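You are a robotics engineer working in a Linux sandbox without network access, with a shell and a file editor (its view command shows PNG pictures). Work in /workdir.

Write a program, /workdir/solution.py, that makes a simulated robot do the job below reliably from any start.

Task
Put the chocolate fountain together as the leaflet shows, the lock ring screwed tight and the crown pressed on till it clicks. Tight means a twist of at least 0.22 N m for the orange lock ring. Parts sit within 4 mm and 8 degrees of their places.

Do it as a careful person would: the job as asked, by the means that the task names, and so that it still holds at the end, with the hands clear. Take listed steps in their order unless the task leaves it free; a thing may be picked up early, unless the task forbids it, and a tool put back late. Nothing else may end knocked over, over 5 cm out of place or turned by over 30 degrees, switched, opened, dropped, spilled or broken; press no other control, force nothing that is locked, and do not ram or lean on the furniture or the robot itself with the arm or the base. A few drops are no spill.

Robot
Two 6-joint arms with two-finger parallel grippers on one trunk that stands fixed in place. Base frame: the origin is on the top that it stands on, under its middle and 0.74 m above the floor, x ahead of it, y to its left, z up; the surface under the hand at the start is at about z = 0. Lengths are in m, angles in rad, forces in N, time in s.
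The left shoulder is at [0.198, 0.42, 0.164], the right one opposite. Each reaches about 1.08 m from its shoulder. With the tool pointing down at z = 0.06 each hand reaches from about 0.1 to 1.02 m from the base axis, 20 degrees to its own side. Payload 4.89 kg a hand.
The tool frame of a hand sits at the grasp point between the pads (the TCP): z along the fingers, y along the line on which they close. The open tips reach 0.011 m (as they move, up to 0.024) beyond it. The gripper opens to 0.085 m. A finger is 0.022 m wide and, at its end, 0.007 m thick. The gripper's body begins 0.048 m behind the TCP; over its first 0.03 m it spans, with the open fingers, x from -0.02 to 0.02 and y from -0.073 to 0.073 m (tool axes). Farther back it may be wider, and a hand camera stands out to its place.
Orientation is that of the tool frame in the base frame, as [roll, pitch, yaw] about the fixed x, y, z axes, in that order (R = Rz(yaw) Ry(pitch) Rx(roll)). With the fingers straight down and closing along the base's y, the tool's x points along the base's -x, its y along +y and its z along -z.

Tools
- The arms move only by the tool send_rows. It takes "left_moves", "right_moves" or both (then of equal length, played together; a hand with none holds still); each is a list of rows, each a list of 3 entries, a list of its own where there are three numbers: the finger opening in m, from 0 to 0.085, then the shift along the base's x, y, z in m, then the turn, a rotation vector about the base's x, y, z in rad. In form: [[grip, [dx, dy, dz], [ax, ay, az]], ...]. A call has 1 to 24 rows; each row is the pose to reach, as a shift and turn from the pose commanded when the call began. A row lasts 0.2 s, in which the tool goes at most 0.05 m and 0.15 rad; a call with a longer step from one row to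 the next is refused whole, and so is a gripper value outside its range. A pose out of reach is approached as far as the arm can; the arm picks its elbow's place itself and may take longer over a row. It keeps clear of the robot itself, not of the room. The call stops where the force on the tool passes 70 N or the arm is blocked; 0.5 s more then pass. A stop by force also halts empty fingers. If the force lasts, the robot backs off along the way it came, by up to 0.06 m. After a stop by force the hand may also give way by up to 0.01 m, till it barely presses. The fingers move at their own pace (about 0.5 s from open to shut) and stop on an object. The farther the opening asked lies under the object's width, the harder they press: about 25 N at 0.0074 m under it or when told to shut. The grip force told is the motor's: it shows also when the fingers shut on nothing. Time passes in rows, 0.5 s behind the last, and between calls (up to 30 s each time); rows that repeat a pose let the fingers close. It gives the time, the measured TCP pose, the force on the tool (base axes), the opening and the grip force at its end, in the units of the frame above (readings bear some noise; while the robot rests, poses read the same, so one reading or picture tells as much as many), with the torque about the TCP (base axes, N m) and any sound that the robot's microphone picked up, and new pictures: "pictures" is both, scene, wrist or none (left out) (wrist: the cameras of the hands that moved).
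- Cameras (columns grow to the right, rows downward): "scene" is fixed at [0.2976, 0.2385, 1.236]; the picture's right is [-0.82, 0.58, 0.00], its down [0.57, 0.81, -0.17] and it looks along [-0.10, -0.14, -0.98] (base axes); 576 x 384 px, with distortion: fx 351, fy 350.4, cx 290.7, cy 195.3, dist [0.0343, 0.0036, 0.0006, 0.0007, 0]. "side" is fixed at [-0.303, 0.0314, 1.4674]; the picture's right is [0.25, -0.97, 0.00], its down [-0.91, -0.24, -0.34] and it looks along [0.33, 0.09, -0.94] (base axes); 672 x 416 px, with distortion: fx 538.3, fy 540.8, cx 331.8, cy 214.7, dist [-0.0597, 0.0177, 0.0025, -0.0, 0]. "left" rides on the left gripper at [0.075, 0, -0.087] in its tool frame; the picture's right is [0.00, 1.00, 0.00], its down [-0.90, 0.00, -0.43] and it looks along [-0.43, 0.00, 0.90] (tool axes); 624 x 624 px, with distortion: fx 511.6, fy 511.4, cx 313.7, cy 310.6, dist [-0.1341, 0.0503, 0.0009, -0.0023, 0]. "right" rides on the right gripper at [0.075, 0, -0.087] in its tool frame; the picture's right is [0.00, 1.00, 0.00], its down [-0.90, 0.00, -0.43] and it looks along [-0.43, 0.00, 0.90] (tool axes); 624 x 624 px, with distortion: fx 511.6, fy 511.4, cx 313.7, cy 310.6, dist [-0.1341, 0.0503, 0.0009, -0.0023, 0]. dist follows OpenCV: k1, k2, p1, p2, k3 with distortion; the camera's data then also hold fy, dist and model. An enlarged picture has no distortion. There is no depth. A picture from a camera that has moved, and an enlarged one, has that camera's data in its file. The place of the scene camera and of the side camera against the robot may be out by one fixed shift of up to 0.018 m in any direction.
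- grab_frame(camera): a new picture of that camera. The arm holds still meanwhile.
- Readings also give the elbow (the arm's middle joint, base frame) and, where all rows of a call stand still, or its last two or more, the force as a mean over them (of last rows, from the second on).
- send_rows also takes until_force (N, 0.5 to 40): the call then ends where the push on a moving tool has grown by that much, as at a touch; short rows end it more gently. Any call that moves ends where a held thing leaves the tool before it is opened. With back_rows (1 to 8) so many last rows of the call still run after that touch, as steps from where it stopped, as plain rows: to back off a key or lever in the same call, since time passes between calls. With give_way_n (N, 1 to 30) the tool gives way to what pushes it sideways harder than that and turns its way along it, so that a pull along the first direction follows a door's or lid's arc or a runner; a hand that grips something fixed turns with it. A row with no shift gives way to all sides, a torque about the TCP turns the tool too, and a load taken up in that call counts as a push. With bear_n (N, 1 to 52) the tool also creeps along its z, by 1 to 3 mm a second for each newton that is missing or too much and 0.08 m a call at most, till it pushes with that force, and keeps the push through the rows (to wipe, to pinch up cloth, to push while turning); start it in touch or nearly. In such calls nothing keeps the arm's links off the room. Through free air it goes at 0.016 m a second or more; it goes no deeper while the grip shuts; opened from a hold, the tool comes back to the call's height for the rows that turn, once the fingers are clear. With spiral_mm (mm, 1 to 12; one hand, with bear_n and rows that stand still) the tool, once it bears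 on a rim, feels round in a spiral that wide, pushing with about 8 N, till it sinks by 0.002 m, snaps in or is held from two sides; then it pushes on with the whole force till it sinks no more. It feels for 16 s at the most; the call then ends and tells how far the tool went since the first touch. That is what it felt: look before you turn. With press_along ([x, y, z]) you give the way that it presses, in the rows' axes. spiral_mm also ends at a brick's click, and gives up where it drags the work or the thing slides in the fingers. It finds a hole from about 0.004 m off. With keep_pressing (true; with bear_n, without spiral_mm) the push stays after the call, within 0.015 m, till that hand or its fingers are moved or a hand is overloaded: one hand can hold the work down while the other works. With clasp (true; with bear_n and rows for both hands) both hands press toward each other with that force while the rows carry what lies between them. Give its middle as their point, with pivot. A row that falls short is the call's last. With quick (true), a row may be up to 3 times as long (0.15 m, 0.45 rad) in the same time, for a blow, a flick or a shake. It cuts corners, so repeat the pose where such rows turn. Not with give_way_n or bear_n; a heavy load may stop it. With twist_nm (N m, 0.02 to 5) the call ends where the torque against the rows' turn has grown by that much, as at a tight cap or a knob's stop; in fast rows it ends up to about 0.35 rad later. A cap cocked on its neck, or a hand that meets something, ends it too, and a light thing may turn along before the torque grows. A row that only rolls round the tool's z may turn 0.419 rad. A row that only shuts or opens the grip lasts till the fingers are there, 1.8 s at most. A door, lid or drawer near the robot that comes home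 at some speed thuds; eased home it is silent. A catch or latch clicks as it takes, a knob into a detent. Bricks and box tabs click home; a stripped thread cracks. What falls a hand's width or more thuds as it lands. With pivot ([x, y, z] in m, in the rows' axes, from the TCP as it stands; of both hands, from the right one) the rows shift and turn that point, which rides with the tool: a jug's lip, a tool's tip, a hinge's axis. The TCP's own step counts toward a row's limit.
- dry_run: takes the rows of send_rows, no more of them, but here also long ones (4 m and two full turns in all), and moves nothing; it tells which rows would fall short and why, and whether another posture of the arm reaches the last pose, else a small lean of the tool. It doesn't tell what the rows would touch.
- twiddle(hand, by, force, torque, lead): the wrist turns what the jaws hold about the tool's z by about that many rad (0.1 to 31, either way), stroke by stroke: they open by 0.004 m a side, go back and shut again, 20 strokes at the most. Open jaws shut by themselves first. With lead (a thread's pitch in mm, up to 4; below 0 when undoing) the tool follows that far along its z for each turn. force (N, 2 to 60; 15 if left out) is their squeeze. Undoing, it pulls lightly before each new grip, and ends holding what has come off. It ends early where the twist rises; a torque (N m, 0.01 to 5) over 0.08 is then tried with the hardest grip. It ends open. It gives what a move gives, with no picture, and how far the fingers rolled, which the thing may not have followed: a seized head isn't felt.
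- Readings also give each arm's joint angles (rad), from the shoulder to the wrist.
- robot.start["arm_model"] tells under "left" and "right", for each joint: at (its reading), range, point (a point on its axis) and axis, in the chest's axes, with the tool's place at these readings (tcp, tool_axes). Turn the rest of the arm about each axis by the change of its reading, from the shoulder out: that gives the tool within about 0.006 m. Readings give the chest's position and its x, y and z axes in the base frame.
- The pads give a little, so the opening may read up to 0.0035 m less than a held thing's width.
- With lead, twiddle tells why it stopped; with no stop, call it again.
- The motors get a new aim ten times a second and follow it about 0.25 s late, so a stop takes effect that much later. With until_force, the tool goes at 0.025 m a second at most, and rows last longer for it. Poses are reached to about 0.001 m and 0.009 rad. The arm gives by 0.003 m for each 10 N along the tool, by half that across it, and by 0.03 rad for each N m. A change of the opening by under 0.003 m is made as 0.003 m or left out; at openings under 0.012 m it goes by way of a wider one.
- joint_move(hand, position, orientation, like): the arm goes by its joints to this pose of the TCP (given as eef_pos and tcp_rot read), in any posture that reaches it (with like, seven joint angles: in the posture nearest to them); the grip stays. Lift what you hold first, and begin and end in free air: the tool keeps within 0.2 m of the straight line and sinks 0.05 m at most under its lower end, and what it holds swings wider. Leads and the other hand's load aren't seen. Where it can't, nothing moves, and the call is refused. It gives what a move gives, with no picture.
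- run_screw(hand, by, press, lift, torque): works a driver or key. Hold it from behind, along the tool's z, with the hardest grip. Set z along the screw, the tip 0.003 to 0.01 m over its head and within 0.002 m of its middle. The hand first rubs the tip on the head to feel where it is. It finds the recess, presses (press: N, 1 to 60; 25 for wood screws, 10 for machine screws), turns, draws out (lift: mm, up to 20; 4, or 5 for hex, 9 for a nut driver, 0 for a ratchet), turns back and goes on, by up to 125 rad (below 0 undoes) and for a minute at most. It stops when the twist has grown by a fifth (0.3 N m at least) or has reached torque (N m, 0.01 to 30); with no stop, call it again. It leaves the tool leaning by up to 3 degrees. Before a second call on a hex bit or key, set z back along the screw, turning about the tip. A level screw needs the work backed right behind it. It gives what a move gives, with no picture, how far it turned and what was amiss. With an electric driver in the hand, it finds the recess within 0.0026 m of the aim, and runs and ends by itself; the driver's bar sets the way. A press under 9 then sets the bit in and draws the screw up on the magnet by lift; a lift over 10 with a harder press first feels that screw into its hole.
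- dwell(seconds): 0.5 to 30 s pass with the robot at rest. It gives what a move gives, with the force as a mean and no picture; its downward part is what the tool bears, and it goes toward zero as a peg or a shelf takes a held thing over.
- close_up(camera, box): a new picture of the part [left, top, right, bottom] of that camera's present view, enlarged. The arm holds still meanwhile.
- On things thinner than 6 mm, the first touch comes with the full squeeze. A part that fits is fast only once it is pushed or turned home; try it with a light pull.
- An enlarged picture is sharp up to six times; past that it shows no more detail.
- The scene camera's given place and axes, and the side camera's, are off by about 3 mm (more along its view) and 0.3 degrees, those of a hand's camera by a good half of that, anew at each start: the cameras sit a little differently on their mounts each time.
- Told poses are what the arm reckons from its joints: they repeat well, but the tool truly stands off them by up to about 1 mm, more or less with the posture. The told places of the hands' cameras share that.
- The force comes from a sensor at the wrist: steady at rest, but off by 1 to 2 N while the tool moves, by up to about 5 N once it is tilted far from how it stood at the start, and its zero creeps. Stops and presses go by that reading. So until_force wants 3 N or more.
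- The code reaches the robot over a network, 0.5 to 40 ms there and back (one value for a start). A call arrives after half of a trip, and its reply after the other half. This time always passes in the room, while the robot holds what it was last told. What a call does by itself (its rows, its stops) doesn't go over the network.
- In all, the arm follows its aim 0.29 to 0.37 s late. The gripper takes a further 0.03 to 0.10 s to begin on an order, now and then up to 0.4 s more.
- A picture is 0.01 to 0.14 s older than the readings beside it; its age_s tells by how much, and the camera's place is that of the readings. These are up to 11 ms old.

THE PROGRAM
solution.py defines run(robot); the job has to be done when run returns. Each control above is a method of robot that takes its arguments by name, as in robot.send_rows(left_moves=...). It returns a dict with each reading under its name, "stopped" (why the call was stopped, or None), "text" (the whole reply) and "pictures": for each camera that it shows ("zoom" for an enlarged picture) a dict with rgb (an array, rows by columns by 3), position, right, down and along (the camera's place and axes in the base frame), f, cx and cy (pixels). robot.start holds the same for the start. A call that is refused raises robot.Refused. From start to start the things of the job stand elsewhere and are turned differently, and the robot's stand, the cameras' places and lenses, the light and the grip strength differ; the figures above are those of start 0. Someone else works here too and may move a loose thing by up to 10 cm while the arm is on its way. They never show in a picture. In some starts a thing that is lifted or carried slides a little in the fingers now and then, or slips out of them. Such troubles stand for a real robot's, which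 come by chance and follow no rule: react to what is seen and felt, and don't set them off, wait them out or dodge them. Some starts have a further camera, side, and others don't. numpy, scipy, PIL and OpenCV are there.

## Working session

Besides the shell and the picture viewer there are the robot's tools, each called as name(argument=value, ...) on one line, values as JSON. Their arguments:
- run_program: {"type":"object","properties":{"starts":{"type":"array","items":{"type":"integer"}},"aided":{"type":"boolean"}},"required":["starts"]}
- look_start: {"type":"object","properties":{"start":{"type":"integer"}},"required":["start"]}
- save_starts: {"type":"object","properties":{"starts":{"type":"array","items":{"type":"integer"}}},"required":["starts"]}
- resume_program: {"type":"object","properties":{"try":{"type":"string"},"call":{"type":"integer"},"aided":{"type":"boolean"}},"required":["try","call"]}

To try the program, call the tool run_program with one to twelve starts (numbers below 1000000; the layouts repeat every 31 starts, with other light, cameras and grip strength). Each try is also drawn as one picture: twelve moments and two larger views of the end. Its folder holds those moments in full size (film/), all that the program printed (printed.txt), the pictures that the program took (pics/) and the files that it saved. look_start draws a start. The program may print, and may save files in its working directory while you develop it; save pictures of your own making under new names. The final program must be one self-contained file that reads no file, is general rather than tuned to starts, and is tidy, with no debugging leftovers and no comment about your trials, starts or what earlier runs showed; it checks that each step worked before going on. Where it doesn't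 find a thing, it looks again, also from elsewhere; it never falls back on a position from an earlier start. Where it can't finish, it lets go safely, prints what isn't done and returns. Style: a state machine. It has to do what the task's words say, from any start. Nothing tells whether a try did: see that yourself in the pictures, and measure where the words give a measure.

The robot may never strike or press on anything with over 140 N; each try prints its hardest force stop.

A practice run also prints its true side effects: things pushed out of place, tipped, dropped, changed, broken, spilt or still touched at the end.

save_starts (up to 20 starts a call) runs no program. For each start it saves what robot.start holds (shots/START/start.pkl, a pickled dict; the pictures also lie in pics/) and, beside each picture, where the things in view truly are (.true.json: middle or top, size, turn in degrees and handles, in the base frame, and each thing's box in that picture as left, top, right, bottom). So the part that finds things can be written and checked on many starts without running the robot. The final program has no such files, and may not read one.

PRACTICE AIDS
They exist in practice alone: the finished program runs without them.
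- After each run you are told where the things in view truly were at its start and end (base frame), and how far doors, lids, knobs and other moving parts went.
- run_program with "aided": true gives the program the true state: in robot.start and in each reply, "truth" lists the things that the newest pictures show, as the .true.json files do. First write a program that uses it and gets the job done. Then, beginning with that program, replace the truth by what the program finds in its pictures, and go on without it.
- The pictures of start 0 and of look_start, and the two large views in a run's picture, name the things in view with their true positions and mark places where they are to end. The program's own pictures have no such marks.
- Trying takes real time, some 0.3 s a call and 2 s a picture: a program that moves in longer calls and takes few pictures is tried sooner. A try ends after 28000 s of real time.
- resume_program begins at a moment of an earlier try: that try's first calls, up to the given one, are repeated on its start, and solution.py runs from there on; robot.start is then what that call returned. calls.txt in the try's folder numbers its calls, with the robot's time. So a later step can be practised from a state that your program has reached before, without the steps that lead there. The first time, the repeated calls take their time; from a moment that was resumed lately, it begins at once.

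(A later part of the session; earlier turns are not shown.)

```bash
cd /workdir; cat > layouts.py <<'E'
import pickle,json,glob,sys,os
import numpy as np, cv2
ims=[]
allT={}
for s in range(31):
    d=pickle.load(open(f'shots/{s}/start.pkl','rb'))
    T={}
    for f in glob.glob(f'shots/{s}/pics/*.true.json'):
        for t in json.load(open(f))['things']: T[t['name']]=t
    allT[s]=T
    im=np.full((330,400,3),255,np.uint8)
    def P(x,y): return (int(200-y*230),int(250-x*230))
    cv2.circle(im,P(0.06,0.42),int(.08*230),(128,128,128),-1);cv2.circle(im,P(0.06,-0.42),int(.08*230),(128,128,128),-1)
    cv2.circle(im,P(0,0),3,(0,0,0),-1)
    cols={'fountain base':(0,0,0),'fountain basin':(200,0,0),'white auger':(0,200,200),'fountain column':(0,0,255),'large tier':(0,150,0),'medium tier':(0,150,0),'small tier':(0,150,0),'orange lock ring':(0,128,255),'purple crown':(200,0,200)}
    for n,t in T.items():
        c=t['centre']
        if n in cols: cv2.circle(im,P(*c[:2]),max(2,int(t['size'][0]/2*230)),cols[n],2)
        else:
            a=np.radians(t['yaw']);u=np.array([np.cos(a),np.sin(a)])*t['size'][0]/2;v=np.array([-np.sin(a),np.cos(a)])*t['size'][1]/2
            pts=[P(*(np.array(c[:2])+i*u+j*v)) for i,j in((1,1),(1,-1),(-1,-1),(-1,1))]
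            cv2.polylines(im,[np.array(pts)],True,(100,100,100),1)
    for h in('left','right'): cv2.drawMarker(im,P(*d[h+'_eef_pos'][:2]),(0,0,0))
    cv2.putText(im,str(s)+(' side' if 'side' in d['pictures'] else ''),(5,20),0,.6,(0,0,0),2)
    cv2.rectangle(im,(0,0),(399,329),(0,0,0))
    ims.append(im)
    miss=[n for n in cols if n not in T]
    p=d['pictures']['scene']
    print(s,miss,[n for n in T if n not in cols],p['position'],p['f'],np.round(d['left_tcp_rot'],2),np.round(d['right_tcp_rot'],2),d['left_eef_pos'][2],d['right_eef_pos'][2], set(t['foot_top_z'][0] for t in T.values()), set(t['tilt'] for t in T.values()))
ims.append(np.zeros_like(ims[0]))
cv2.imwrite('lay0.png',np.vstack([np.hstack(ims[i*4:i*4+4]) for i in range(4)]))
cv2.imwrite('lay1.png',np.vstack([np.hstack(ims[i*4:i*4+4]) for i in range(4,8)]))
for n in cols:
    A=np.array([T[n]['centre'] for T in allT.values() if n in T]);S=set(tuple(T[n]['size']) for T in allT.values() if n in T)
    print(n,A.min(0),A.max(0),S)
pickle.dump(allT,open('allT.pkl','wb'))
E
python3 layouts.py
```

```text
0 [] ['leaflet', 'drying block'] [0.2976 0.2385 1.236 ] 351.0 [-3.14 -0.   -3.14] [-3.14  0.   -3.14] 0.2825 0.3168 {0.0, 0.006} {0}
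1 [] ['milk pan', 'leaflet', 'drying block'] [ 0.3708 -0.8422  0.5245] 376.0 [ 3.14  0.   -3.14] [3.14 0.   3.14] 0.3407 0.3053 {0.0, 0.006} {0}
2 [] ['milk pan', 'leaflet', 'drying block'] [ 0.1005 -1.205   0.5322] 518.2 [-3.14  0.    3.14] [ 3.14  0.   -3.14] 0.3616 0.2713 {0.0, 0.006} {0}
3 [] ['milk pan', 'leaflet', 'drying block'] [ 0.6497 -0.1711  1.1277] 439.4 [-3.14  0.    3.14] [-3.14  0.   -3.14] 0.3657 0.292 {0.0, 0.006} {0}
4 [] ['leaflet', 'milk pan', 'drying block'] [ 0.0375 -0.1365  1.1492] 323.1 [ 3.14  0.   -3.14] [-3.14  0.   -3.14] 0.2872 0.3639 {0.0, 0.006} {0}
5 [] ['milk pan', 'leaflet', 'drying block'] [ 0.6609 -1.6724  0.8725] 518.2 [-3.14  0.    3.14] [-3.14  0.   -3.14] 0.3576 0.2704 {0.0, 0.006} {0}
6 [] ['leaflet', 'drying block', 'milk pan'] [ 0.7198 -0.6017  0.4993] 417.1 [-3.14 -0.    3.14] [3.14 0.   3.14] 0.3438 0.2999 {0.0, 0.006} {0}
7 [] ['milk pan', 'leaflet', 'drying block'] [ 0.5605 -0.9006  0.5061] 412.9 [-3.14  0.    3.14] [3.14 0.   3.14] 0.3601 0.3043 {0.0, 0.006} {0}
8 [] ['leaflet', 'drying block', 'milk pan'] [ 0.1236 -1.1302  0.6709] 518.2 [-3.14  0.   -3.14] [3.14 0.   3.14] 0.3287 0.3076 {0.0, 0.006} {0}
9 [] ['leaflet', 'milk pan', 'drying block'] [ 0.3375 -0.8344  0.4677] 430.3 [ 3.14  0.   -3.14] [ 3.14  0.   -3.14] 0.3174 0.2869 {0.0, 0.006} {0}
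10 [] ['drying block', 'leaflet', 'milk pan'] [ 0.022  -0.708   0.3751] 499.6 [-3.14  0.   -3.14] [ 3.14  0.   -3.14] 0.3562 0.3684 {0.0, 0.006} {0}
11 [] ['leaflet', 'milk pan', 'drying block'] [ 0.4348 -0.976   0.4626] 440.3 [-3.14 -0.   -3.14] [3.14 0.   3.14] 0.3412 0.298 {0.0, 0.006} {0}
12 [] ['leaflet', 'milk pan', 'drying block'] [ 0.6349 -0.8208  0.4503] 409.6 [-3.14  0.   -3.14] [-3.14  0.   -3.14] 0.3304 0.3186 {0.0, 0.006} {0}
13 [] ['drying block', 'leaflet', 'milk pan'] [ 0.7206 -0.7175  0.5321] 391.8 [-3.14  0.   -3.14] [ 3.14  0.   -3.14] 0.335 0.3576 {0.0, 0.006} {0}
14 [] ['leaflet', 'drying block', 'milk pan'] [ 0.2354 -0.7893  0.5233] 426.7 [-3.14  0.    3.14] [-3.14  0.   -3.14] 0.3418 0.3133 {0.0, 0.006} {0}
15 [] ['milk pan', 'leaflet', 'drying block'] [ 0.6685 -0.823   0.3832] 452.1 [-3.14  0.   -3.14] [-3.14  0.   -3.14] 0.3103 0.3141 {0.0, 0.006} {0}
16 [] ['drying block', 'leaflet', 'milk pan'] [ 0.4505 -0.9669  0.5007] 410.4 [-3.14  0.   -3.14] [-3.14 -0.    3.14] 0.3025 0.267 {0.0, 0.006} {0}
17 ['orange lock ring'] ['drying block', 'leaflet', 'milk pan'] [ 0.0214 -1.064   0.6759] 518.2 [-3.14  0.    3.14] [-3.14  0.   -3.14] 0.3642 0.29 {0.0, 0.006} {0}
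18 [] ['leaflet', 'milk pan', 'drying block'] [ 0.1868 -1.0852  0.3579] 446.1 [-3.14  0.   -3.14] [-3.14  0.   -3.14] 0.36 0.3348 {0.0, -0.012, 0.006} {0, 95}
19 [] ['leaflet', 'milk pan', 'drying block'] [ 0.3799 -0.9373  0.447 ] 435.3 [-3.14  0.    3.14] [-3.14  0.   -3.14] 0.2692 0.3619 {0.0, 0.006} {0}
20 [] ['leaflet', 'drying block', 'milk pan'] [ 0.2067 -0.8702  0.443 ] 455.0 [-3.14  0.   -3.14] [3.14 0.   3.14] 0.2928 0.3404 {0.0, 0.006} {0}
21 [] ['leaflet', 'milk pan', 'drying block'] [ 0.6843 -1.0989  0.5306] 518.2 [-3.14  0.    3.14] [-3.14  0.    3.14] 0.3473 0.3191 {0.0, 0.006} {0}
22 [] ['leaflet', 'drying block', 'milk pan'] [ 0.1716 -1.128   0.5762] 518.2 [3.14 0.   3.14] [3.14 0.   3.14] 0.285 0.3048 {0.0, 0.006} {0}
23 [] ['leaflet', 'milk pan', 'drying block'] [ 0.0131 -0.736   0.428 ] 498.8 [-3.14  0.   -3.14] [-3.14  0.   -3.14] 0.2915 0.3178 {0.0, 0.006} {0}
24 [] ['leaflet', 'milk pan', 'drying block'] [ 0.6609 -0.7953  0.5691] 444.3 [-3.14  0.    3.14] [-3.14  0.   -3.14] 0.283 0.3097 {0.0, 0.006} {0}
25 [] ['drying block', 'leaflet', 'milk pan'] [ 0.5927 -0.8228  0.4255] 440.1 [ 3.14  0.   -3.14] [ 3.14  0.   -3.14] 0.3533 0.2794 {0.0, 0.006} {0}
26 [] ['leaflet', 'milk pan', 'drying block'] [ 0.1151 -0.773   0.4107] 454.6 [ 3.14  0.   -3.14] [-3.14  0.   -3.14] 0.2947 0.3067 {0.0, 0.006} {0}
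27 [] ['leaflet', 'drying block', 'milk pan'] [ 0.4668 -0.717   0.5441] 394.6 [-3.14  0.   -3.14] [-3.14  0.    3.14] 0.3484 0.3153 {0.0, 0.006} {0}
28 [] ['drying block', 'leaflet', 'milk pan'] [ 0.0989 -0.7697  0.3886] 518.2 [ 3.14  0.   -3.14] [3.14 0.   3.14] 0.2948 0.2905 {0.0, 0.006} {0}
29 [] ['leaflet', 'milk pan', 'drying block'] [ 0.6697 -0.7255  0.3486] 485.2 [-3.14  0.   -3.14] [3.14 0.   3.14] 0.2978 0.2689 {0.0, 0.006} {0}
30 [] ['leaflet', 'drying block', 'milk pan'] [ 0.2761 -0.7145  0.4852] 451.4 [-3.14  0.   -3.14] [-3.14  0.    3.14] 0.2955 0.3631 {0.0, 0.006} {0}
fountain base [ 0.074 -0.042  0.046] [0.452 0.23  0.046] {(0.15, 0.15, 0.092)}
fountain basin [0.053 0.116 0.016] [0.478 0.582 0.016] {(0.17, 0.17, 0.031)}
white auger [ 0.351 -0.349  0.082] [0.54  0.023 0.082] {(0.016, 0.016, 0.151)}
fountain column [ 0.028 -0.385  0.019] [0.543 0.387 0.077] {(0.042, 0.042, 0.142)}
large tier [ 0.162 -0.285  0.018] [0.339 0.033 0.018] {(0.132, 0.132, 0.036)}
medium tier [ 0.229 -0.501  0.017] [ 0.514 -0.186  0.017] {(0.106, 0.106, 0.033)}
small tier [ 0.047 -0.477  0.015] [ 0.599 -0.058  0.015] {(0.082, 0.082, 0.03)}
orange lock ring [0.006 0.045 0.007] [0.516 0.691 0.007] {(0.054, 0.054, 0.014)}
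purple crown [ 0.078 -0.069  0.012] [0.519 0.549 0.012] {(0.042, 0.042, 0.024)}
```

View /workdir/lay0.png

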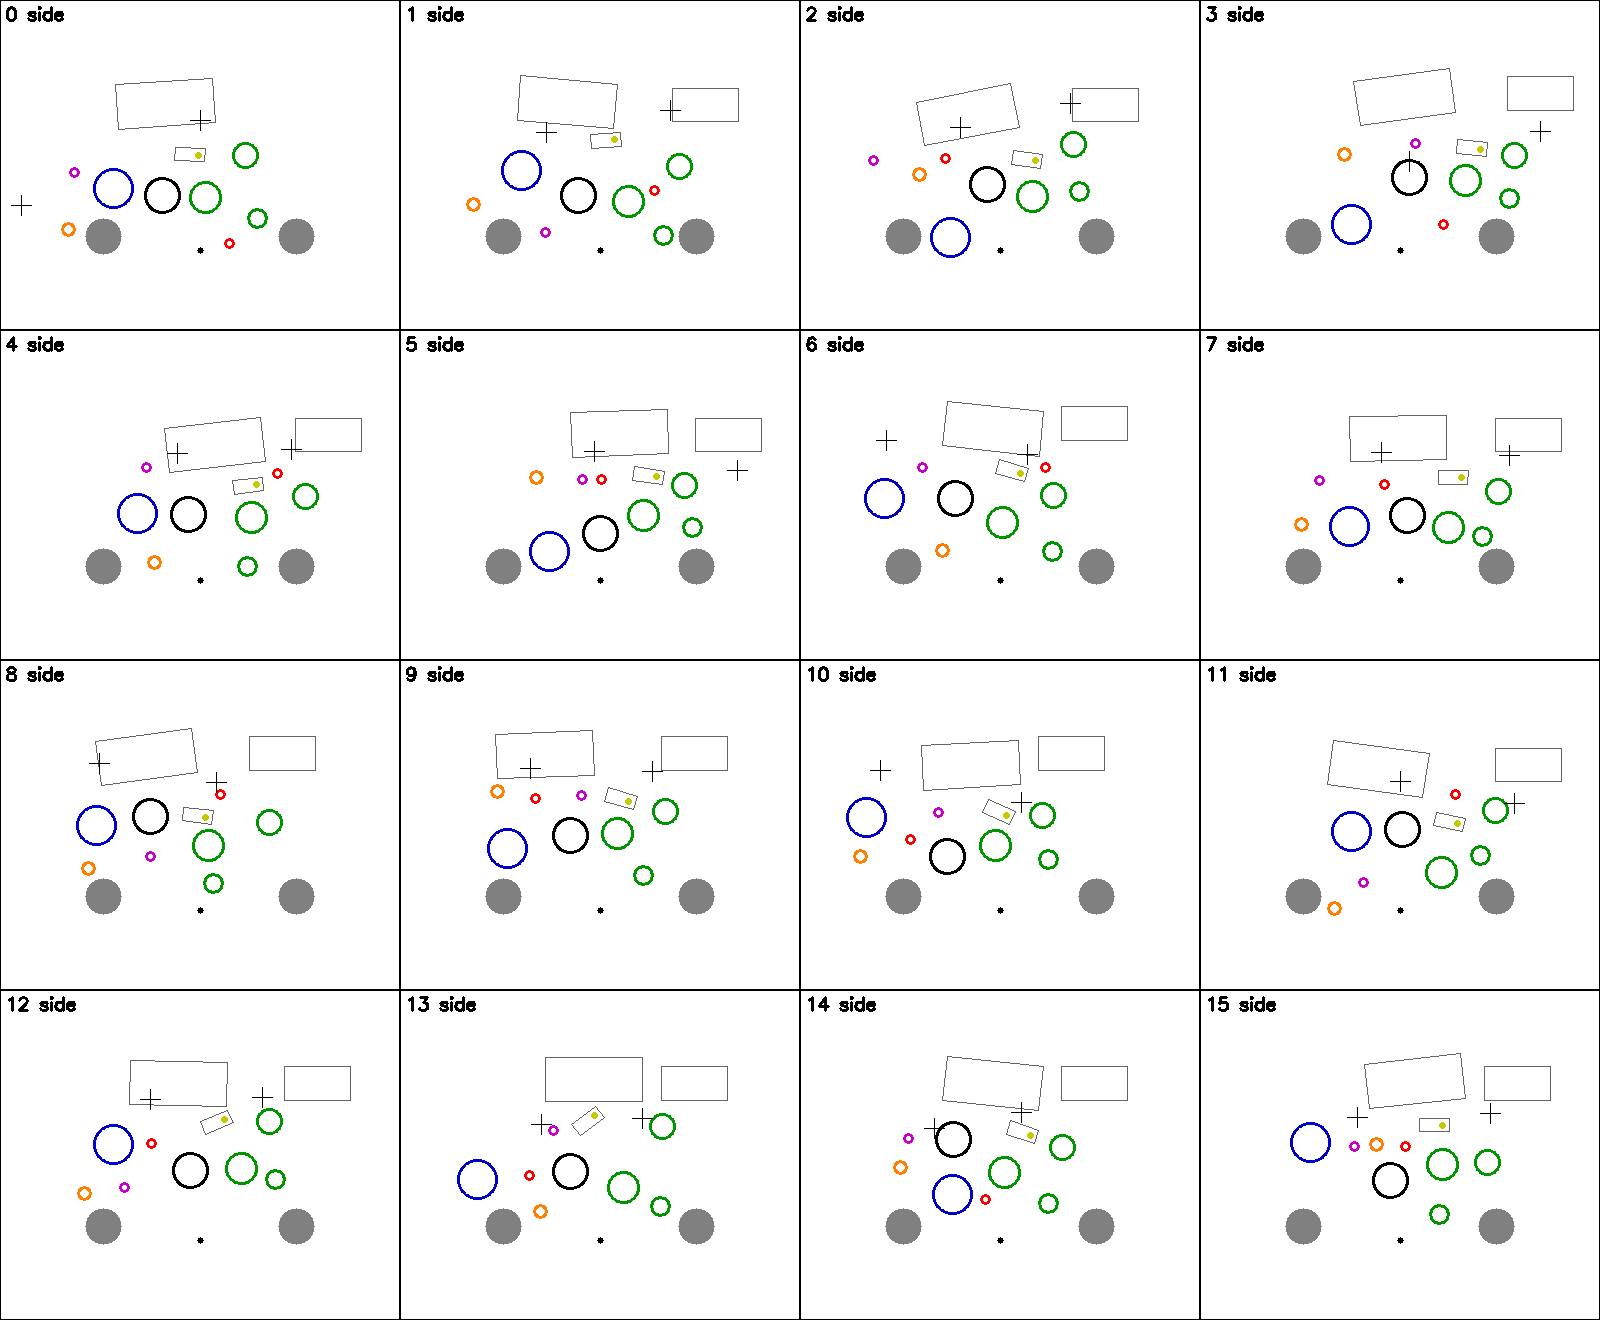

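View /workdir/lay1.png

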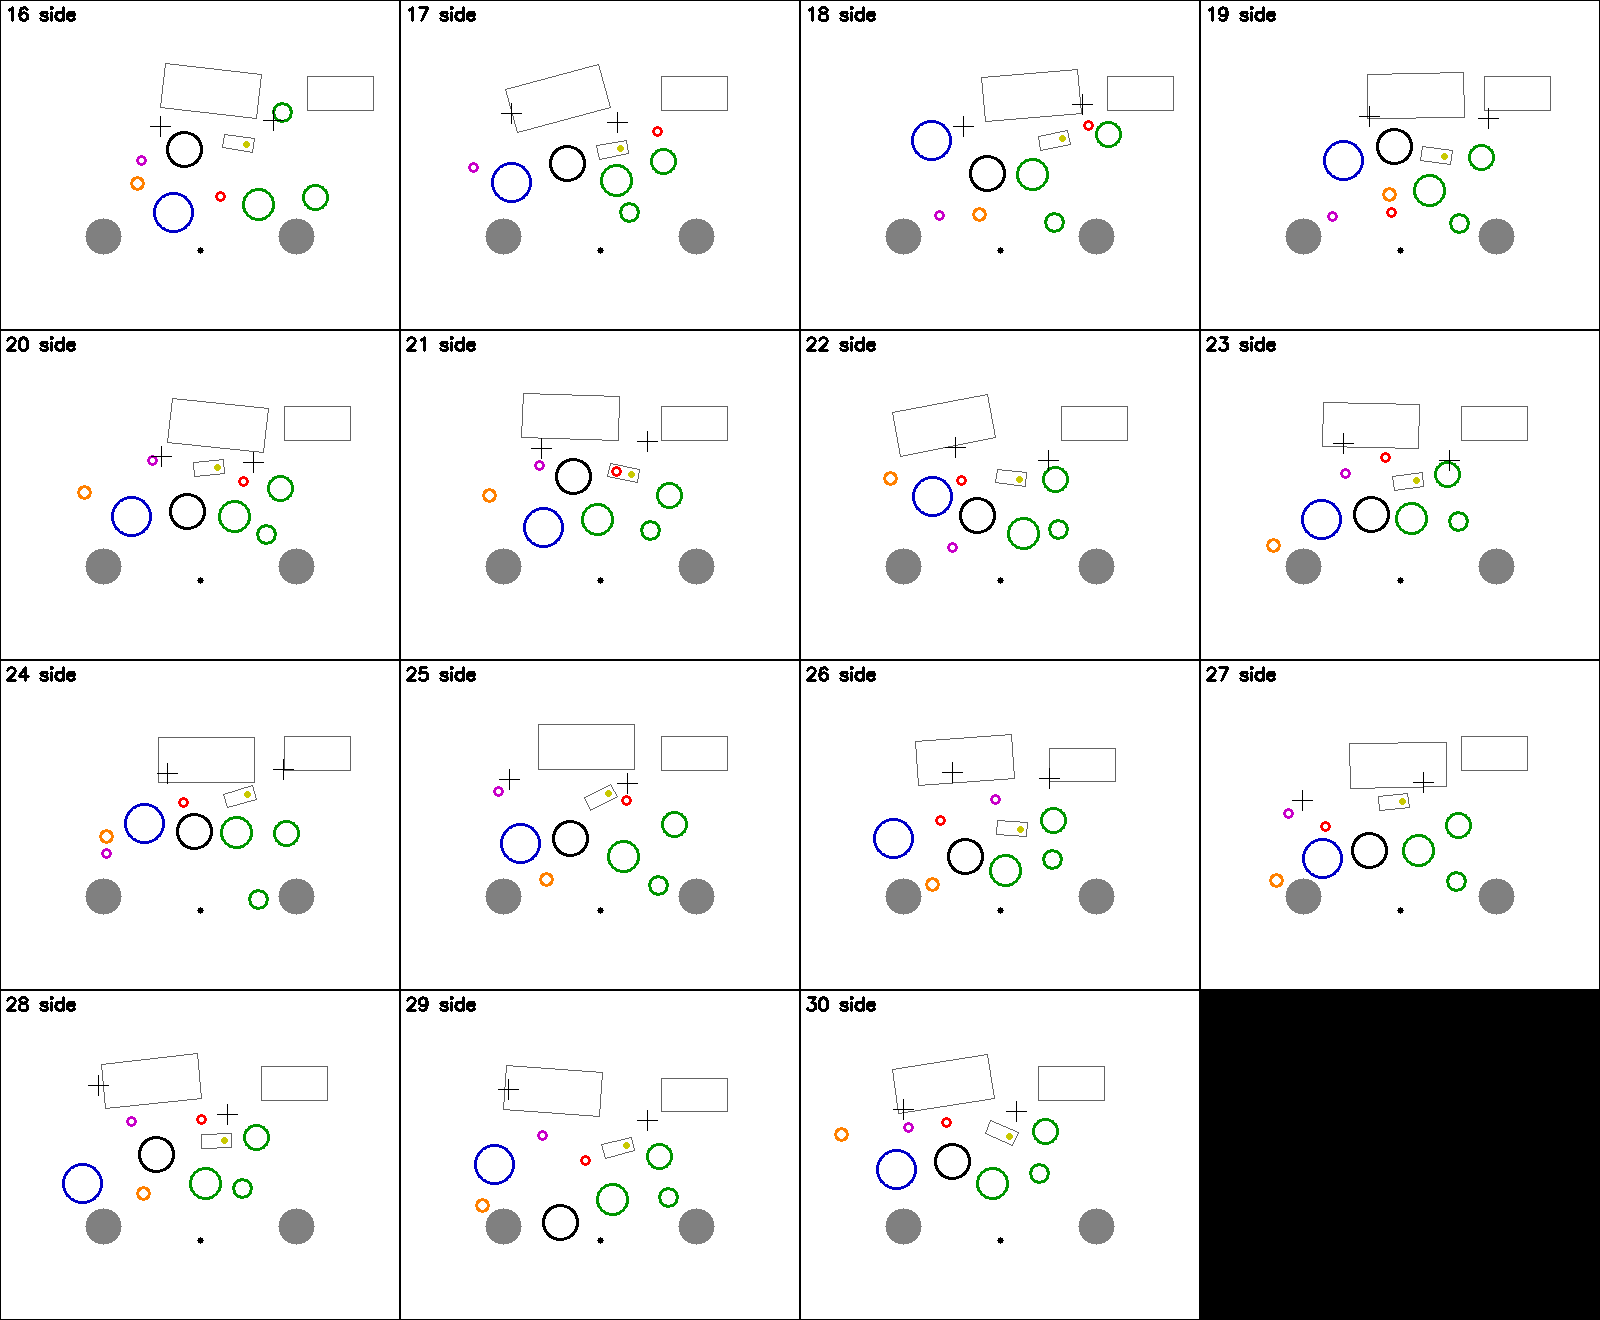

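```bash
cd /workdir; cat > mont.py <<'E'
import cv2,sys,numpy as np
def montage(files,out,cols,w=None,labels=None):
    ims=[]
    for i,f in enumerate(files):
        im=cv2.imread(f) if isinstance(f,str) else f.copy()
        if w: im=cv2.resize(im,(w,int(im.shape[0]*w/im.shape[1])),interpolation=cv2.INTER_AREA if w<im.shape[1] else cv2.INTER_CUBIC)
        if labels: cv2.putText(im,str(labels[i]),(4,16),0,.55,(0,255,255),2)
        ims.append(im)
    H=max(i.shape[0] for i in ims);W=max(i.shape[1] for i in ims)
    rows=(len(ims)+cols-1)//cols
    o=np.zeros((rows*H,cols*W,3),np.uint8)
    for k,im in enumerate(ims): o[k//cols*H:k//cols*H+im.shape[0],k%cols*W:k%cols*W+im.shape[1]]=im
    cv2.imwrite(out,o)
if __name__=='__main__':
    out,cols,w=sys.argv[1],int(sys.argv[2]),int(sys.argv[3])
    fs=sys.argv[4:]
    montage(fs,out,cols,w,[f.split('/')[-1][:-4] for f in fs])
E
python3 -c "
from mont import *
S=[1,2,3,4,6,10,17,18,21]
montage([f'shots/{s}/pics/000_side.png' for s in S],'m.png',3,600,S)
montage([f'shots/{s}/pics/000_scene.png' for s in S],'m2.png',3,576,S)
import pickle
T=pickle.load(open('allT.pkl','rb'));print(T[18]['fountain column'],T[21]['fountain column'],T[21]['drying block'])
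"
```

```text
{'name': 'fountain column', 'centre': [0.543, -0.385, 0.019], 'size': [0.042, 0.042, 0.142], 'yaw': -153.0, 'tilt': 95, 'foot_top_z': [-0.012, 0.049]} {'name': 'fountain column', 'centre': [0.471, -0.072, 0.077], 'size': [0.042, 0.042, 0.142], 'yaw': -101.0, 'tilt': 0, 'foot_top_z': [0.006, 0.148]} {'name': 'drying block', 'centre': [0.465, -0.104, 0.015], 'size': [0.13, 0.06, 0.03], 'yaw': -101.0, 'tilt': 0, 'foot_top_z': [0.0, 0.03]}
```

View /workdir/m.png

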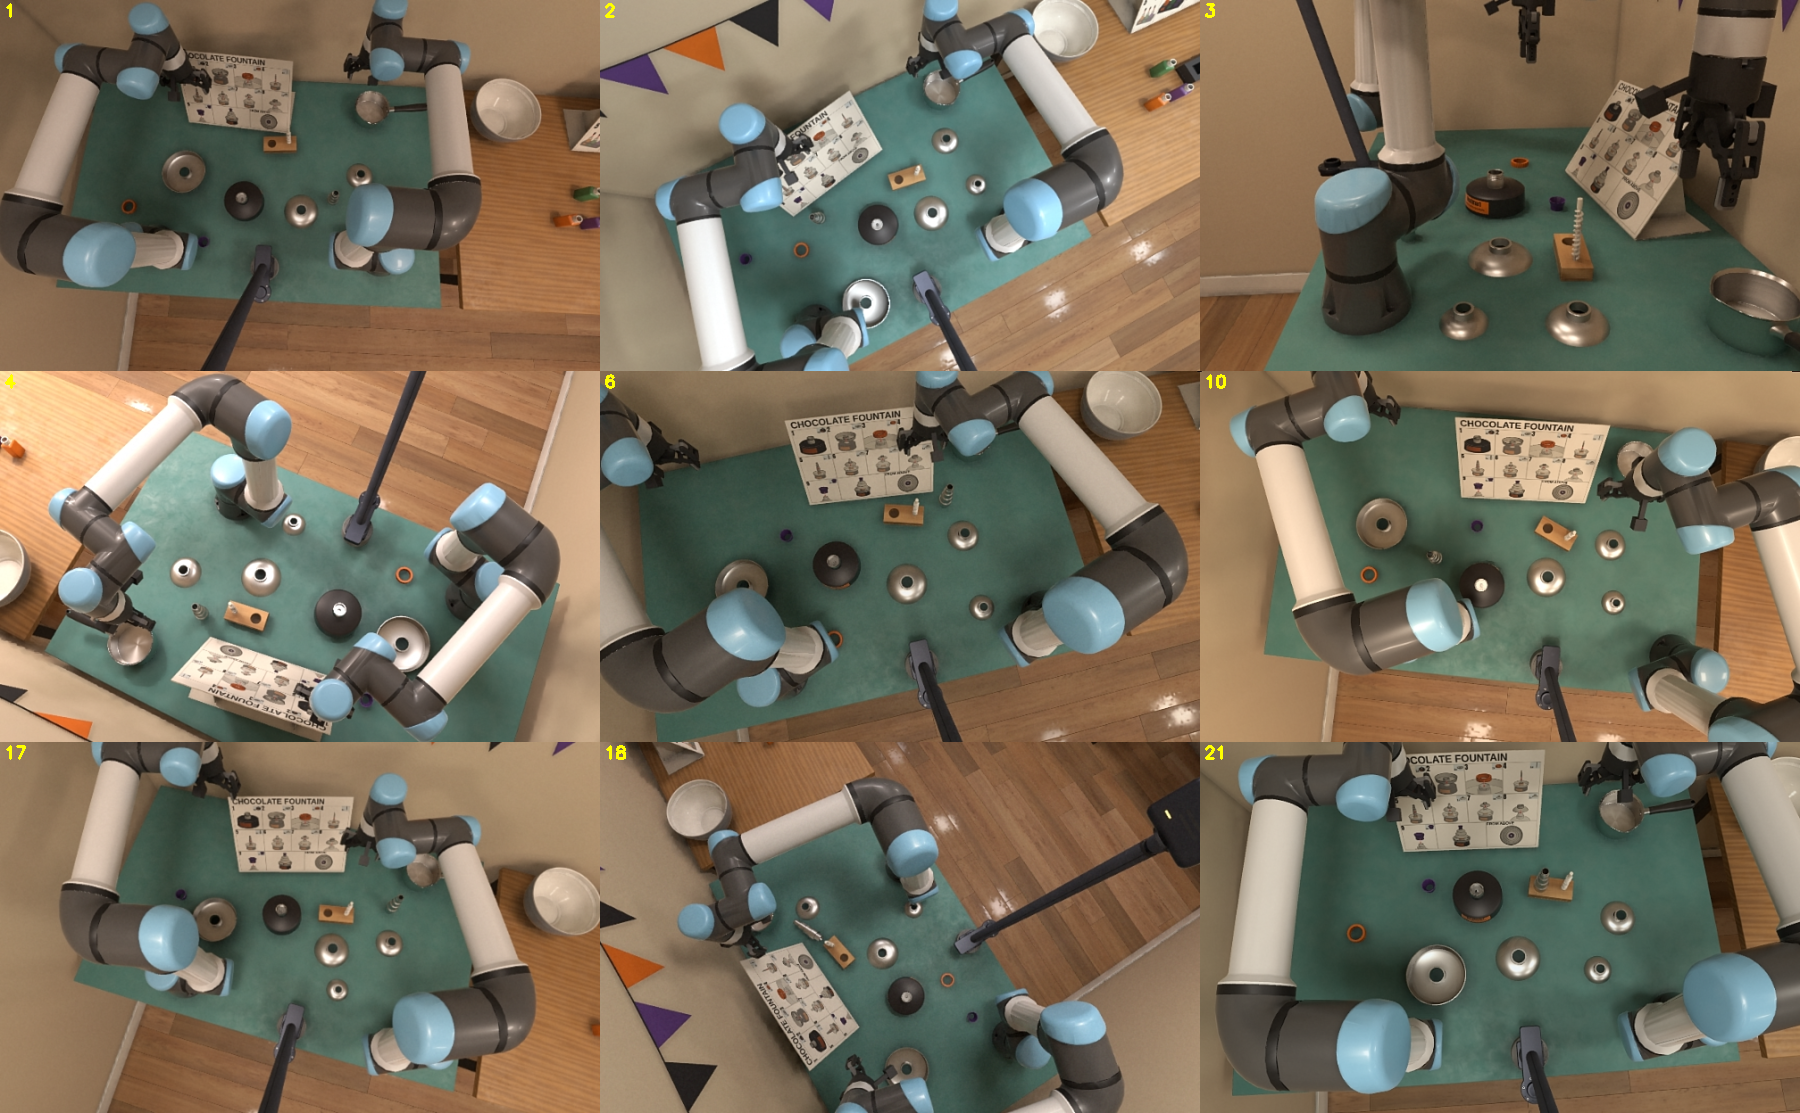

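View /workdir/m2.png

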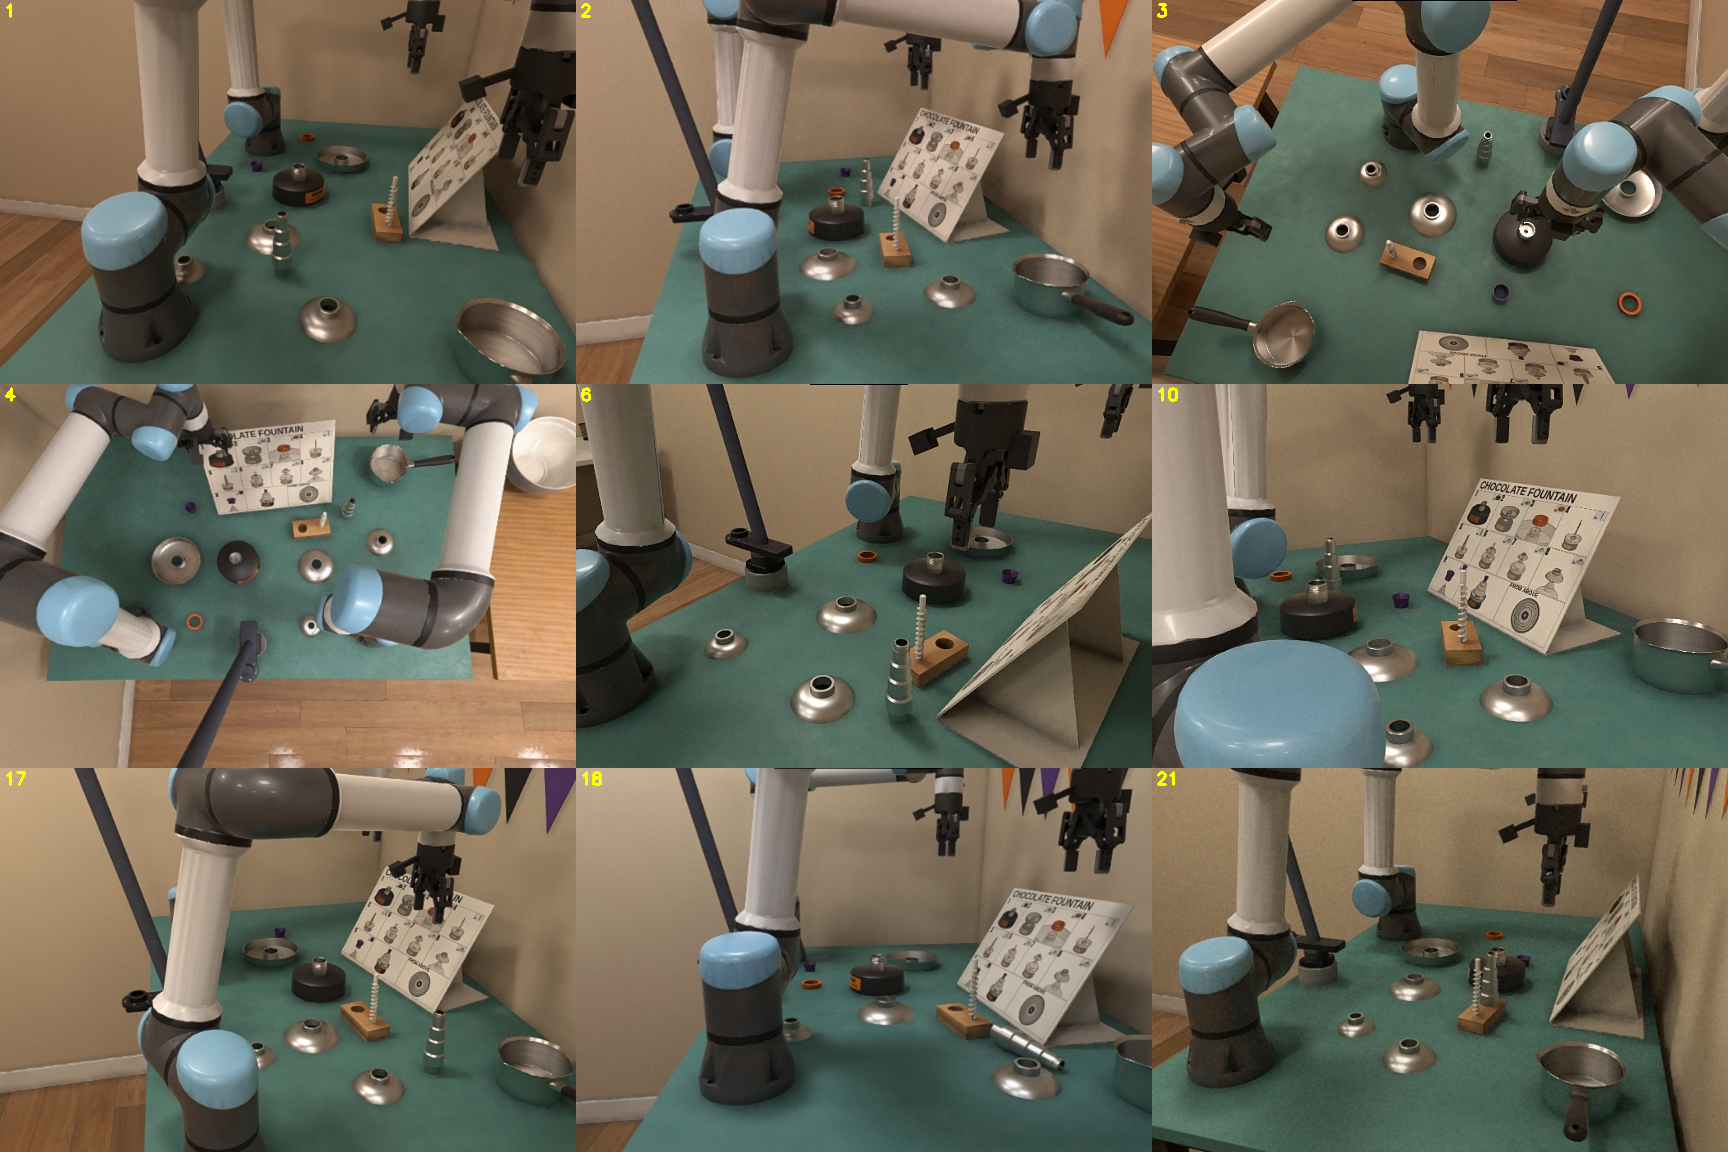

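```bash
cd /workdir; cat > xlib.py <<'E'
import numpy as np, cv2, pickle
from scipy.spatial.transform import Rotation as Rot
def down(yaw=0.0, tilt=0.0):
    """tool pointing down; camera on the -x side at yaw 0; tilt>0 turns fingers toward +x (away from camera side)"""
    return Rot.from_euler('z',yaw).as_matrix()@Rot.from_euler('y',-tilt).as_matrix()@np.diag([-1.,1,-1])
class X:
    def __init__(s,robot):
        s.r=robot; s.last=robot.start
        s.p={h:np.array(robot.start[h+'_eef_pos']) for h in('left','right')}
        s.R={h:Rot.from_euler('xyz',robot.start[h+'_tcp_rot']).as_matrix() for h in('left','right')}
        s.g={h:min(0.085,robot.start[h+'_grip_width']) for h in('left','right')}
    def sync(s,h):
        s.p[h]=np.array(s.last[h+'_eef_pos']); s.R[h]=Rot.from_euler('xyz',s.last[h+'_tcp_rot']).as_matrix()
    def go(s,h,p=None,R=None,g=None,step=0.04,astep=0.13,hold=0,show=False,**kw):
        p=s.p[h] if p is None else np.array(p,float); R=s.R[h] if R is None else R
        if g is not None: s.g[h]=g
        d=p-s.p[h]; w=Rot.from_matrix(R@s.R[h].T).as_rotvec()
        n=max(1,int(np.ceil(max(np.linalg.norm(d)/step,np.linalg.norm(w)/astep))))
        fr=[(i+1)/n for i in range(n)]+[1.0]*hold; done=0
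        while fr:
            c,fr=fr[:24],fr[24:]
            rows=[[s.g[h],(d*(f-done)).tolist(),(w*(f-done)).tolist()] for f in c]
            s.last=s.r.send_rows(**{h+'_moves':rows},**kw); done=c[-1]
            if show: print(s.last['text'])
            if s.last['stopped']:
                print('STOP',s.last['stopped']); s.sync(h); return s.last
        s.p[h]=p; s.R[h]=R
        e=np.array(s.last[h+'_eef_pos'])-p
        if np.linalg.norm(e)>0.003: print('short',h,e.round(4),s.last['text'][:300]); s.sync(h)
        return s.last
    def save(s,name,pic):
        cv2.imwrite(name+'.png',pic['rgb'][:,:,::-1]); pickle.dump({k:v for k,v in pic.items() if k!='rgb'},open(name+'.pkl','wb'))
    def shot(s,cam,name):
        o=s.r.grab_frame(camera=cam); s.save(name,o['pictures'][cam]); return o['pictures'][cam]
    def zoom(s,cam,box,name):
        o=s.r.close_up(camera=cam,box=[int(b) for b in box]); s.save(name,o['pictures']['zoom']); return o['pictures']['zoom']
def proj(pic,P):
    P=np.atleast_2d(P)-pic['position']; x=P@pic['right']/(P@pic['along']); y=P@pic['down']/(P@pic['along'])
    k1,k2,p1,p2,k3=pic.get('dist',np.zeros(5)); r2=x*x+y*y; k=1+k1*r2+k2*r2**2+k3*r2**3
    xd=x*k+2*p1*x*y+p2*(r2+2*x*x); yd=y*k+p1*(r2+2*y*y)+2*p2*x*y
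    return np.stack([pic['cx']+pic['f']*xd,pic['cy']+pic.get('fy',pic['f'])*yd],-1)
E
cat > ex1.py <<'E'
def run(robot):
    x=X(robot)
    print([k for k in robot.start])
    T={t['name']:np.array(t['centre']) for t in robot.start['truth']}
    o=x.go('right',[0.40,0.13,0.33],down(0,0.5),show=True)
    print({k:v for k,v in o.items() if k not in('text','pictures','truth')})
    x.go('right',[0.42,0.14,0.27],down(0,0.6))
    pic=x.shot('right','leaf')
    o=robot.close_up(camera='right',box=[0,0,312,312]); print(o['text']); print({k:(v if k!='rgb' else v.shape) for k,v in o['pictures']['zoom'].items()})
    x.go('right',[0.36,0.14,0.35],down(0,0.6))
    pic=x.shot('right','leaf2')
    k=0
    for j in range(3):
        for i in range(3):
            x.zoom('right',[i*200,j*130,i*200+224,j*130+224],f'lz{k}');k+=1
    print(robot.dry_run(right_moves=[[0.08,[0.9,0,0],[0,0,0]]]))
E
cat xlib.py ex1.py > solution.py
```

```text
(no output)
```

run_program(starts=[0], aided=true)

```text
start 0: the program ran to its end; ended at 5 s after 16 calls; force stops 0; side effects: none; picture: runs/003_start0/film.png
truly, at the start (base frame, m): fountain base middle [0.235, 0.164, 0.046], turned -180.0 degrees; fountain basin middle [0.268, 0.378, 0.016], turned 175.0 degrees; white auger middle [0.413, 0.008, 0.082], turned -92.0 degrees; fountain column middle [0.028, -0.128, 0.071], turned -30.0 degrees; large tier middle [0.229, -0.026, 0.018], turned -128.0 degrees; medium tier middle [0.409, -0.196, 0.017], turned 70.0 degrees; small tier middle [0.137, -0.248, 0.015], turned 88.0 degrees; orange lock ring middle [0.087, 0.572, 0.007], turned 134.0 degrees; purple crown middle [0.339, 0.544, 0.012], turned -138.0 degrees; leaflet middle [0.636, 0.15, 0.133],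 turned -86.0 degrees; drying block middle [0.415, 0.044, 0.015], turned -92.0 degrees
truly, at the end (base frame, m): fountain base middle [0.235, 0.164, 0.046], turned -180.0 degrees; fountain basin middle [0.268, 0.378, 0.016], turned 175.0 degrees; white auger middle [0.413, 0.008, 0.082], turned -92.0 degrees; fountain column middle [0.028, -0.128, 0.071], turned -30.0 degrees; large tier middle [0.229, -0.026, 0.018], turned -128.0 degrees; medium tier middle [0.409, -0.196, 0.017], turned 70.0 degrees; small tier middle [0.137, -0.248, 0.015], turned 88.0 degrees; orange lock ring middle [0.087, 0.572, 0.007], turned 134.0 degrees; purple crown middle [0.339, 0.544, 0.012], turned -138.0 degrees; drying block middle [0.415, 0.044, 0.015], turned -92.0 degrees; leaflet middle [0.636, 0.15, 0.133], turned -86.0 degrees
2.044, 1.974, 0.899], 'right_elbow': [0.1102, -0.337, 0.5779], "right joints allow a turn about the tool's z of": [2.094, -3.84], 'chest position': [0.0, 0.0001, 0.1641], 'chest axes': [[1.0, 0.0, 0.0], [0.0, 1.0, 0.0], [0.0, 0.0, 1.0]]}
1.84 times; it has an f, cx and cy of its own
{'position': array([0.3096, 0.1398, 0.2998]), 'right': array([1.0e-04, 1.0e+00, 3.3e-03]), 'down': array([ 0.5033, -0.0029,  0.8642]), 'along': array([ 0.8642,  0.0015, -0.5033]), 'f': 943.2, 'cx': 625.3, 'cy': 621.4, 'age_s': 0.023, 'rgb': (624, 624, 3)}
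{'stopped': None, 'text': 'right hand would fall short: row 1 (row 1: joint 3 at its end (1 is at the shoulder); short by 0.432 m and 0.0 rad; no clear posture reaches the last pose from here)', 'right hand would fall short': 'row 1 (row 1: joint 3 at its end (1 is at the shoulder); short by 0.432 m and 0.0 rad; no clear posture reaches the last pose from here)', 'truth': [{'name': 'fountain base', 'centre': [0.235, 0.164, 0.046], 'size': [0.15, 0.15, 0.092], 'yaw': -180.0, 'tilt': 0, 'foot_top_z': [0.0, 0.092]}, {'name': 'fountain basin', 'centre': [0.268, 0.378, 0.016], 'size': [0.17, 0.17, 0.031], 'yaw': 175.0, 'tilt': 0, 'foot_top_z': [0.0, 0.031]}, {'name': 'white auger', 'centre': [0.413, 0.008, 0.082], 'size': [0.016, 0.016, 0.151], 'yaw': -92.0, 'tilt': 0, 'foot_top_z': [0.006, 0.157]}, {'name': 'fountain column', 'centre': [0.028, -0.128, 0.071], 'size': [0.042, 0.042, 0.142], 'yaw': -30.0, 'tilt': 0, 'foot_top_z': [0.0, 0.142]}, {'name': 'large tier', 'centre': [0.229, -0.026, 0.018], 'size': [0.132, 0.132, 0.036], 'yaw': -128.0, 'tilt': 0, 'foot_top_z': [0.0, 0.036]}, {'name': 'medium tier', 'centre': [0.409, -0.196, 0.017], 'size': [0.106, 0.106, 0.033], 'yaw': 70.0, 'tilt': 0, 'foot_top_z': [0.0, 0.033]}, {'name': 'small tier', 'centre': [0.137, -0.248, 0.015], 'size': [0.082, 0.082, 0.03], 'yaw': 88.0, 'tilt': 0, 'foot_top_z': [0.0, 0.03]}, {'name': 'orange lock ring', 'centre': [0.087, 0.572, 0.007], 'size': [0.054, 0.054, 0.014], 'yaw': 134.0, 'tilt': 0, 'foot_top_z': [0.0, 0.014]}, {'name': 'purple crown', 'centre': [0.339, 0.544, 0.012], 'size': [0.042, 0.042, 0.024], 'yaw': -138.0, 'tilt': 0, 'foot_top_z': [0.0, 0.024]}, {'name': 'drying block', 'centre': [0.415, 0.044, 0.015], 'size': [0.13, 0.06, 0.03], 'yaw': -92.0, 'tilt': 0, 'foot_top_z': [0.0, 0.03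]}, {'name': 'leaflet', 'centre': [0.636, 0.15, 0.133], 'size': [0.42, 0.193, 0.265], 'yaw': -86.0, 'tilt': 0, 'foot_top_z': [0.0, 0.265]}], 'pictures': {}}
```

```bash
cd /workdir; ls runs/003_start0 runs/003_start0/pics; head -c 1800 runs/003_start0/printed.txt; cat runs/003_start0/calls.txt | cut -c1-200; cd runs/003_start0; python3 -c "
import cv2,numpy as np
a=cv2.imread('leaf2.png')[::-1,::-1];b=cv2.imread('leaf.png')[::-1,::-1]
cv2.imwrite('../../m.png',np.hstack([a,b]))"
```

```text
runs/003_start0:
calls.txt
film
film.png
leaf.pkl
leaf.png
leaf2.pkl
leaf2.png
lz0.pkl
lz0.png
lz1.pkl
lz1.png
lz2.pkl
lz2.png
lz3.pkl
lz3.png
lz4.pkl
lz4.png
lz5.pkl
lz5.png
lz6.pkl
lz6.png
lz7.pkl
lz7.png
lz8.pkl
lz8.png
pics
printed.txt
solution.py

runs/003_start0/pics:
000_left.json
000_left.png
000_right.json
000_right.png
000_scene.json
000_scene.png
000_side.json
000_side.png
003_right.json
003_right.png
004_zoom.json
004_zoom.png
006_right.json
006_right.png
007_zoom.json
007_zoom.png
008_zoom.json
008_zoom.png
009_zoom.json
009_zoom.png
010_zoom.json
010_zoom.png
011_zoom.json
011_zoom.png
012_zoom.json
012_zoom.png
013_zoom.json
013_zoom.png
014_zoom.json
014_zoom.png
016_zoom.json
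016_zoom.png
['stopped', 'text', 'time', 'left_eef_pos', 'left_tcp_rot', 'left_ft_force', 'left_moment', 'left_grip_width', 'left_grip_force', 'left_joint angles', 'left_elbow', 'right_eef_pos', 'right_tcp_rot', 'right_ft_force', 'right_moment', 'right_grip_width', 'right_grip_force', 'right_joint angles', 'right_elbow', 'chest position', 'chest axes', 'truth', 'pictures', 'arm_model']
time: 2.0
left_eef_pos: [0.1941, 0.7747, 0.2825]
left_tcp_rot: [-3.14, -0.002, -3.14]
left_ft_force: [-0.1, 0.1, 0.2]
left_moment: [-0.01, -0.01, -0.01]
left_grip_width: 0.0853
left_grip_force: 0.0
left_joint angles: [-1.571, -0.323, 0.0, 2.002, 1.677, 1.573, -1.569]
left_elbow: [0.0668, 0.285, 0.5671]
right_eef_pos: [0.3998, 0.1301, 0.3303]
right_tcp_rot: [3.138, 0.501, 3.137]
right_ft_force: [0.8, -0.7, 1.9]
right_moment: [0.14, 0.27, 0.02]
right_grip_width: 0.0853
right_grip_force: 0.1
right_joint angles: [0.956, 0.229, 0.0, 1.51, 2.044, 1.974, 0.899]
right_elbow: [0.1102, -0.337, 0.5779]
right joints allow a turn about the tool's z of: [2.094, -3.84]
chest position: [0.0, 0.0001, 0.1641]
chest axes: [[1.0, 0.0, 0.0], [0.0, 1.0, 0.0], [0.0, 0.0, 1.0]]
{'stopped': None, 'time': 2.0, 'left_eef_pos': [0.1941, 0.7747, 0.2825], 'left_tcp_rot': [-3.14, -0.002, -3.14], 'left_ft_force': [-0.1, 0.1, 0.2], 'left_moment': [-0.01, -0.01, -0.01], 'left_grip_width': 0.0853, 'left_grip_force': 0.0, 'left_joint angles': [-1.571, -0.323, 0.0, 2.002, 1.677, 1.573, -1.569], 'left_elbow': [0.0668, 0.285, 0.5671], 'right_eef_pos': [0.3998, 0.1301, 0.3303], 'right_tcp_rot': [3.138, 0.501, 3.137], 'right_ft_force': [0.8, -0.7, 1.9], 'right_moment': [0.14, 0.27, 0.02], 'right_grip_width': 0.0853, 'right_grip_force': 0.1, 'right_joint angles': [0.956, 0.229, 0.0, 1.51, 2.044, 1.974, 0.899], 'right_elbow': [0.1102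, -0.337, 1 2.0 s send_rows
2 3.1 s send_rows
3 3.1 s grab_frame
4 3.2 s close_up
5 4.5 s send_rows
6 4.5 s grab_frame
7 4.6 s close_up
8 4.7 s close_up
9 4.7 s close_up
10 4.8 s close_up
11 4.8 s close_up
12 4.9 s close_up
13 5.0 s close_up
14 5.0 s close_up
15 5.1 s close_up
16 5.2 s dry_run
```

View /workdir/m.png

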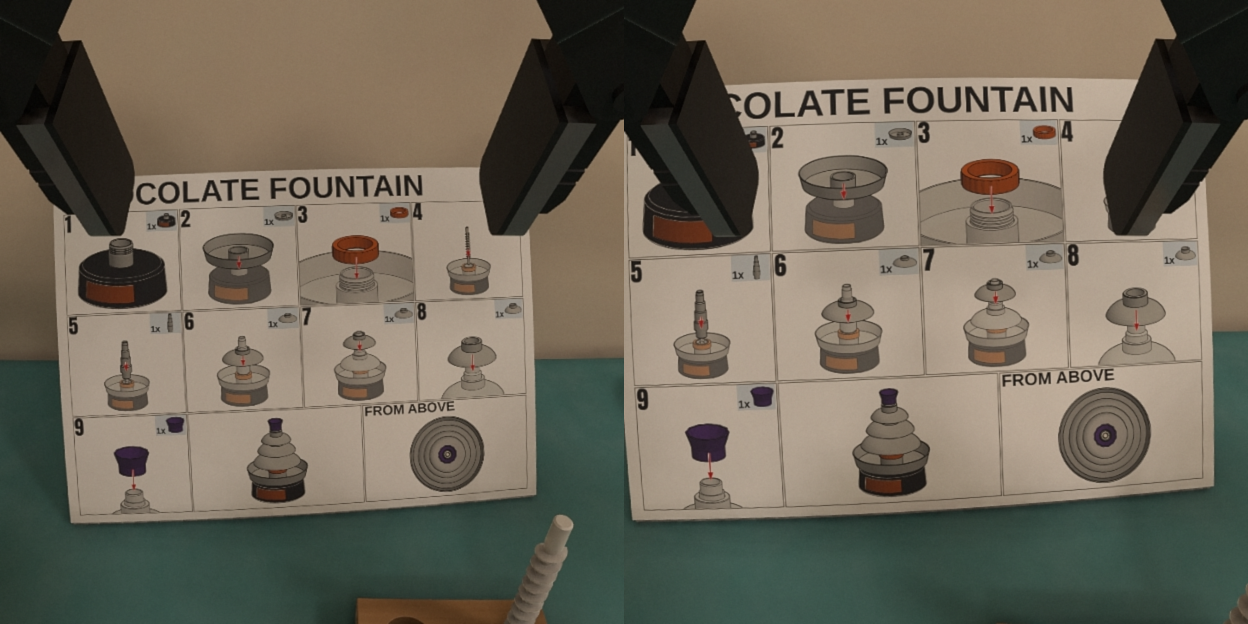

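```bash
cd /workdir/runs/003_start0; python3 -c "
import cv2,numpy as np
I=[cv2.imread(f'lz{k}.png')[::-1,::-1] for k in (8,7,6,5,4,3)]
cv2.imwrite('../../m.png',np.vstack([np.hstack(I[:3]),np.hstack(I[3:])]))"
```

```text
(no output)
```

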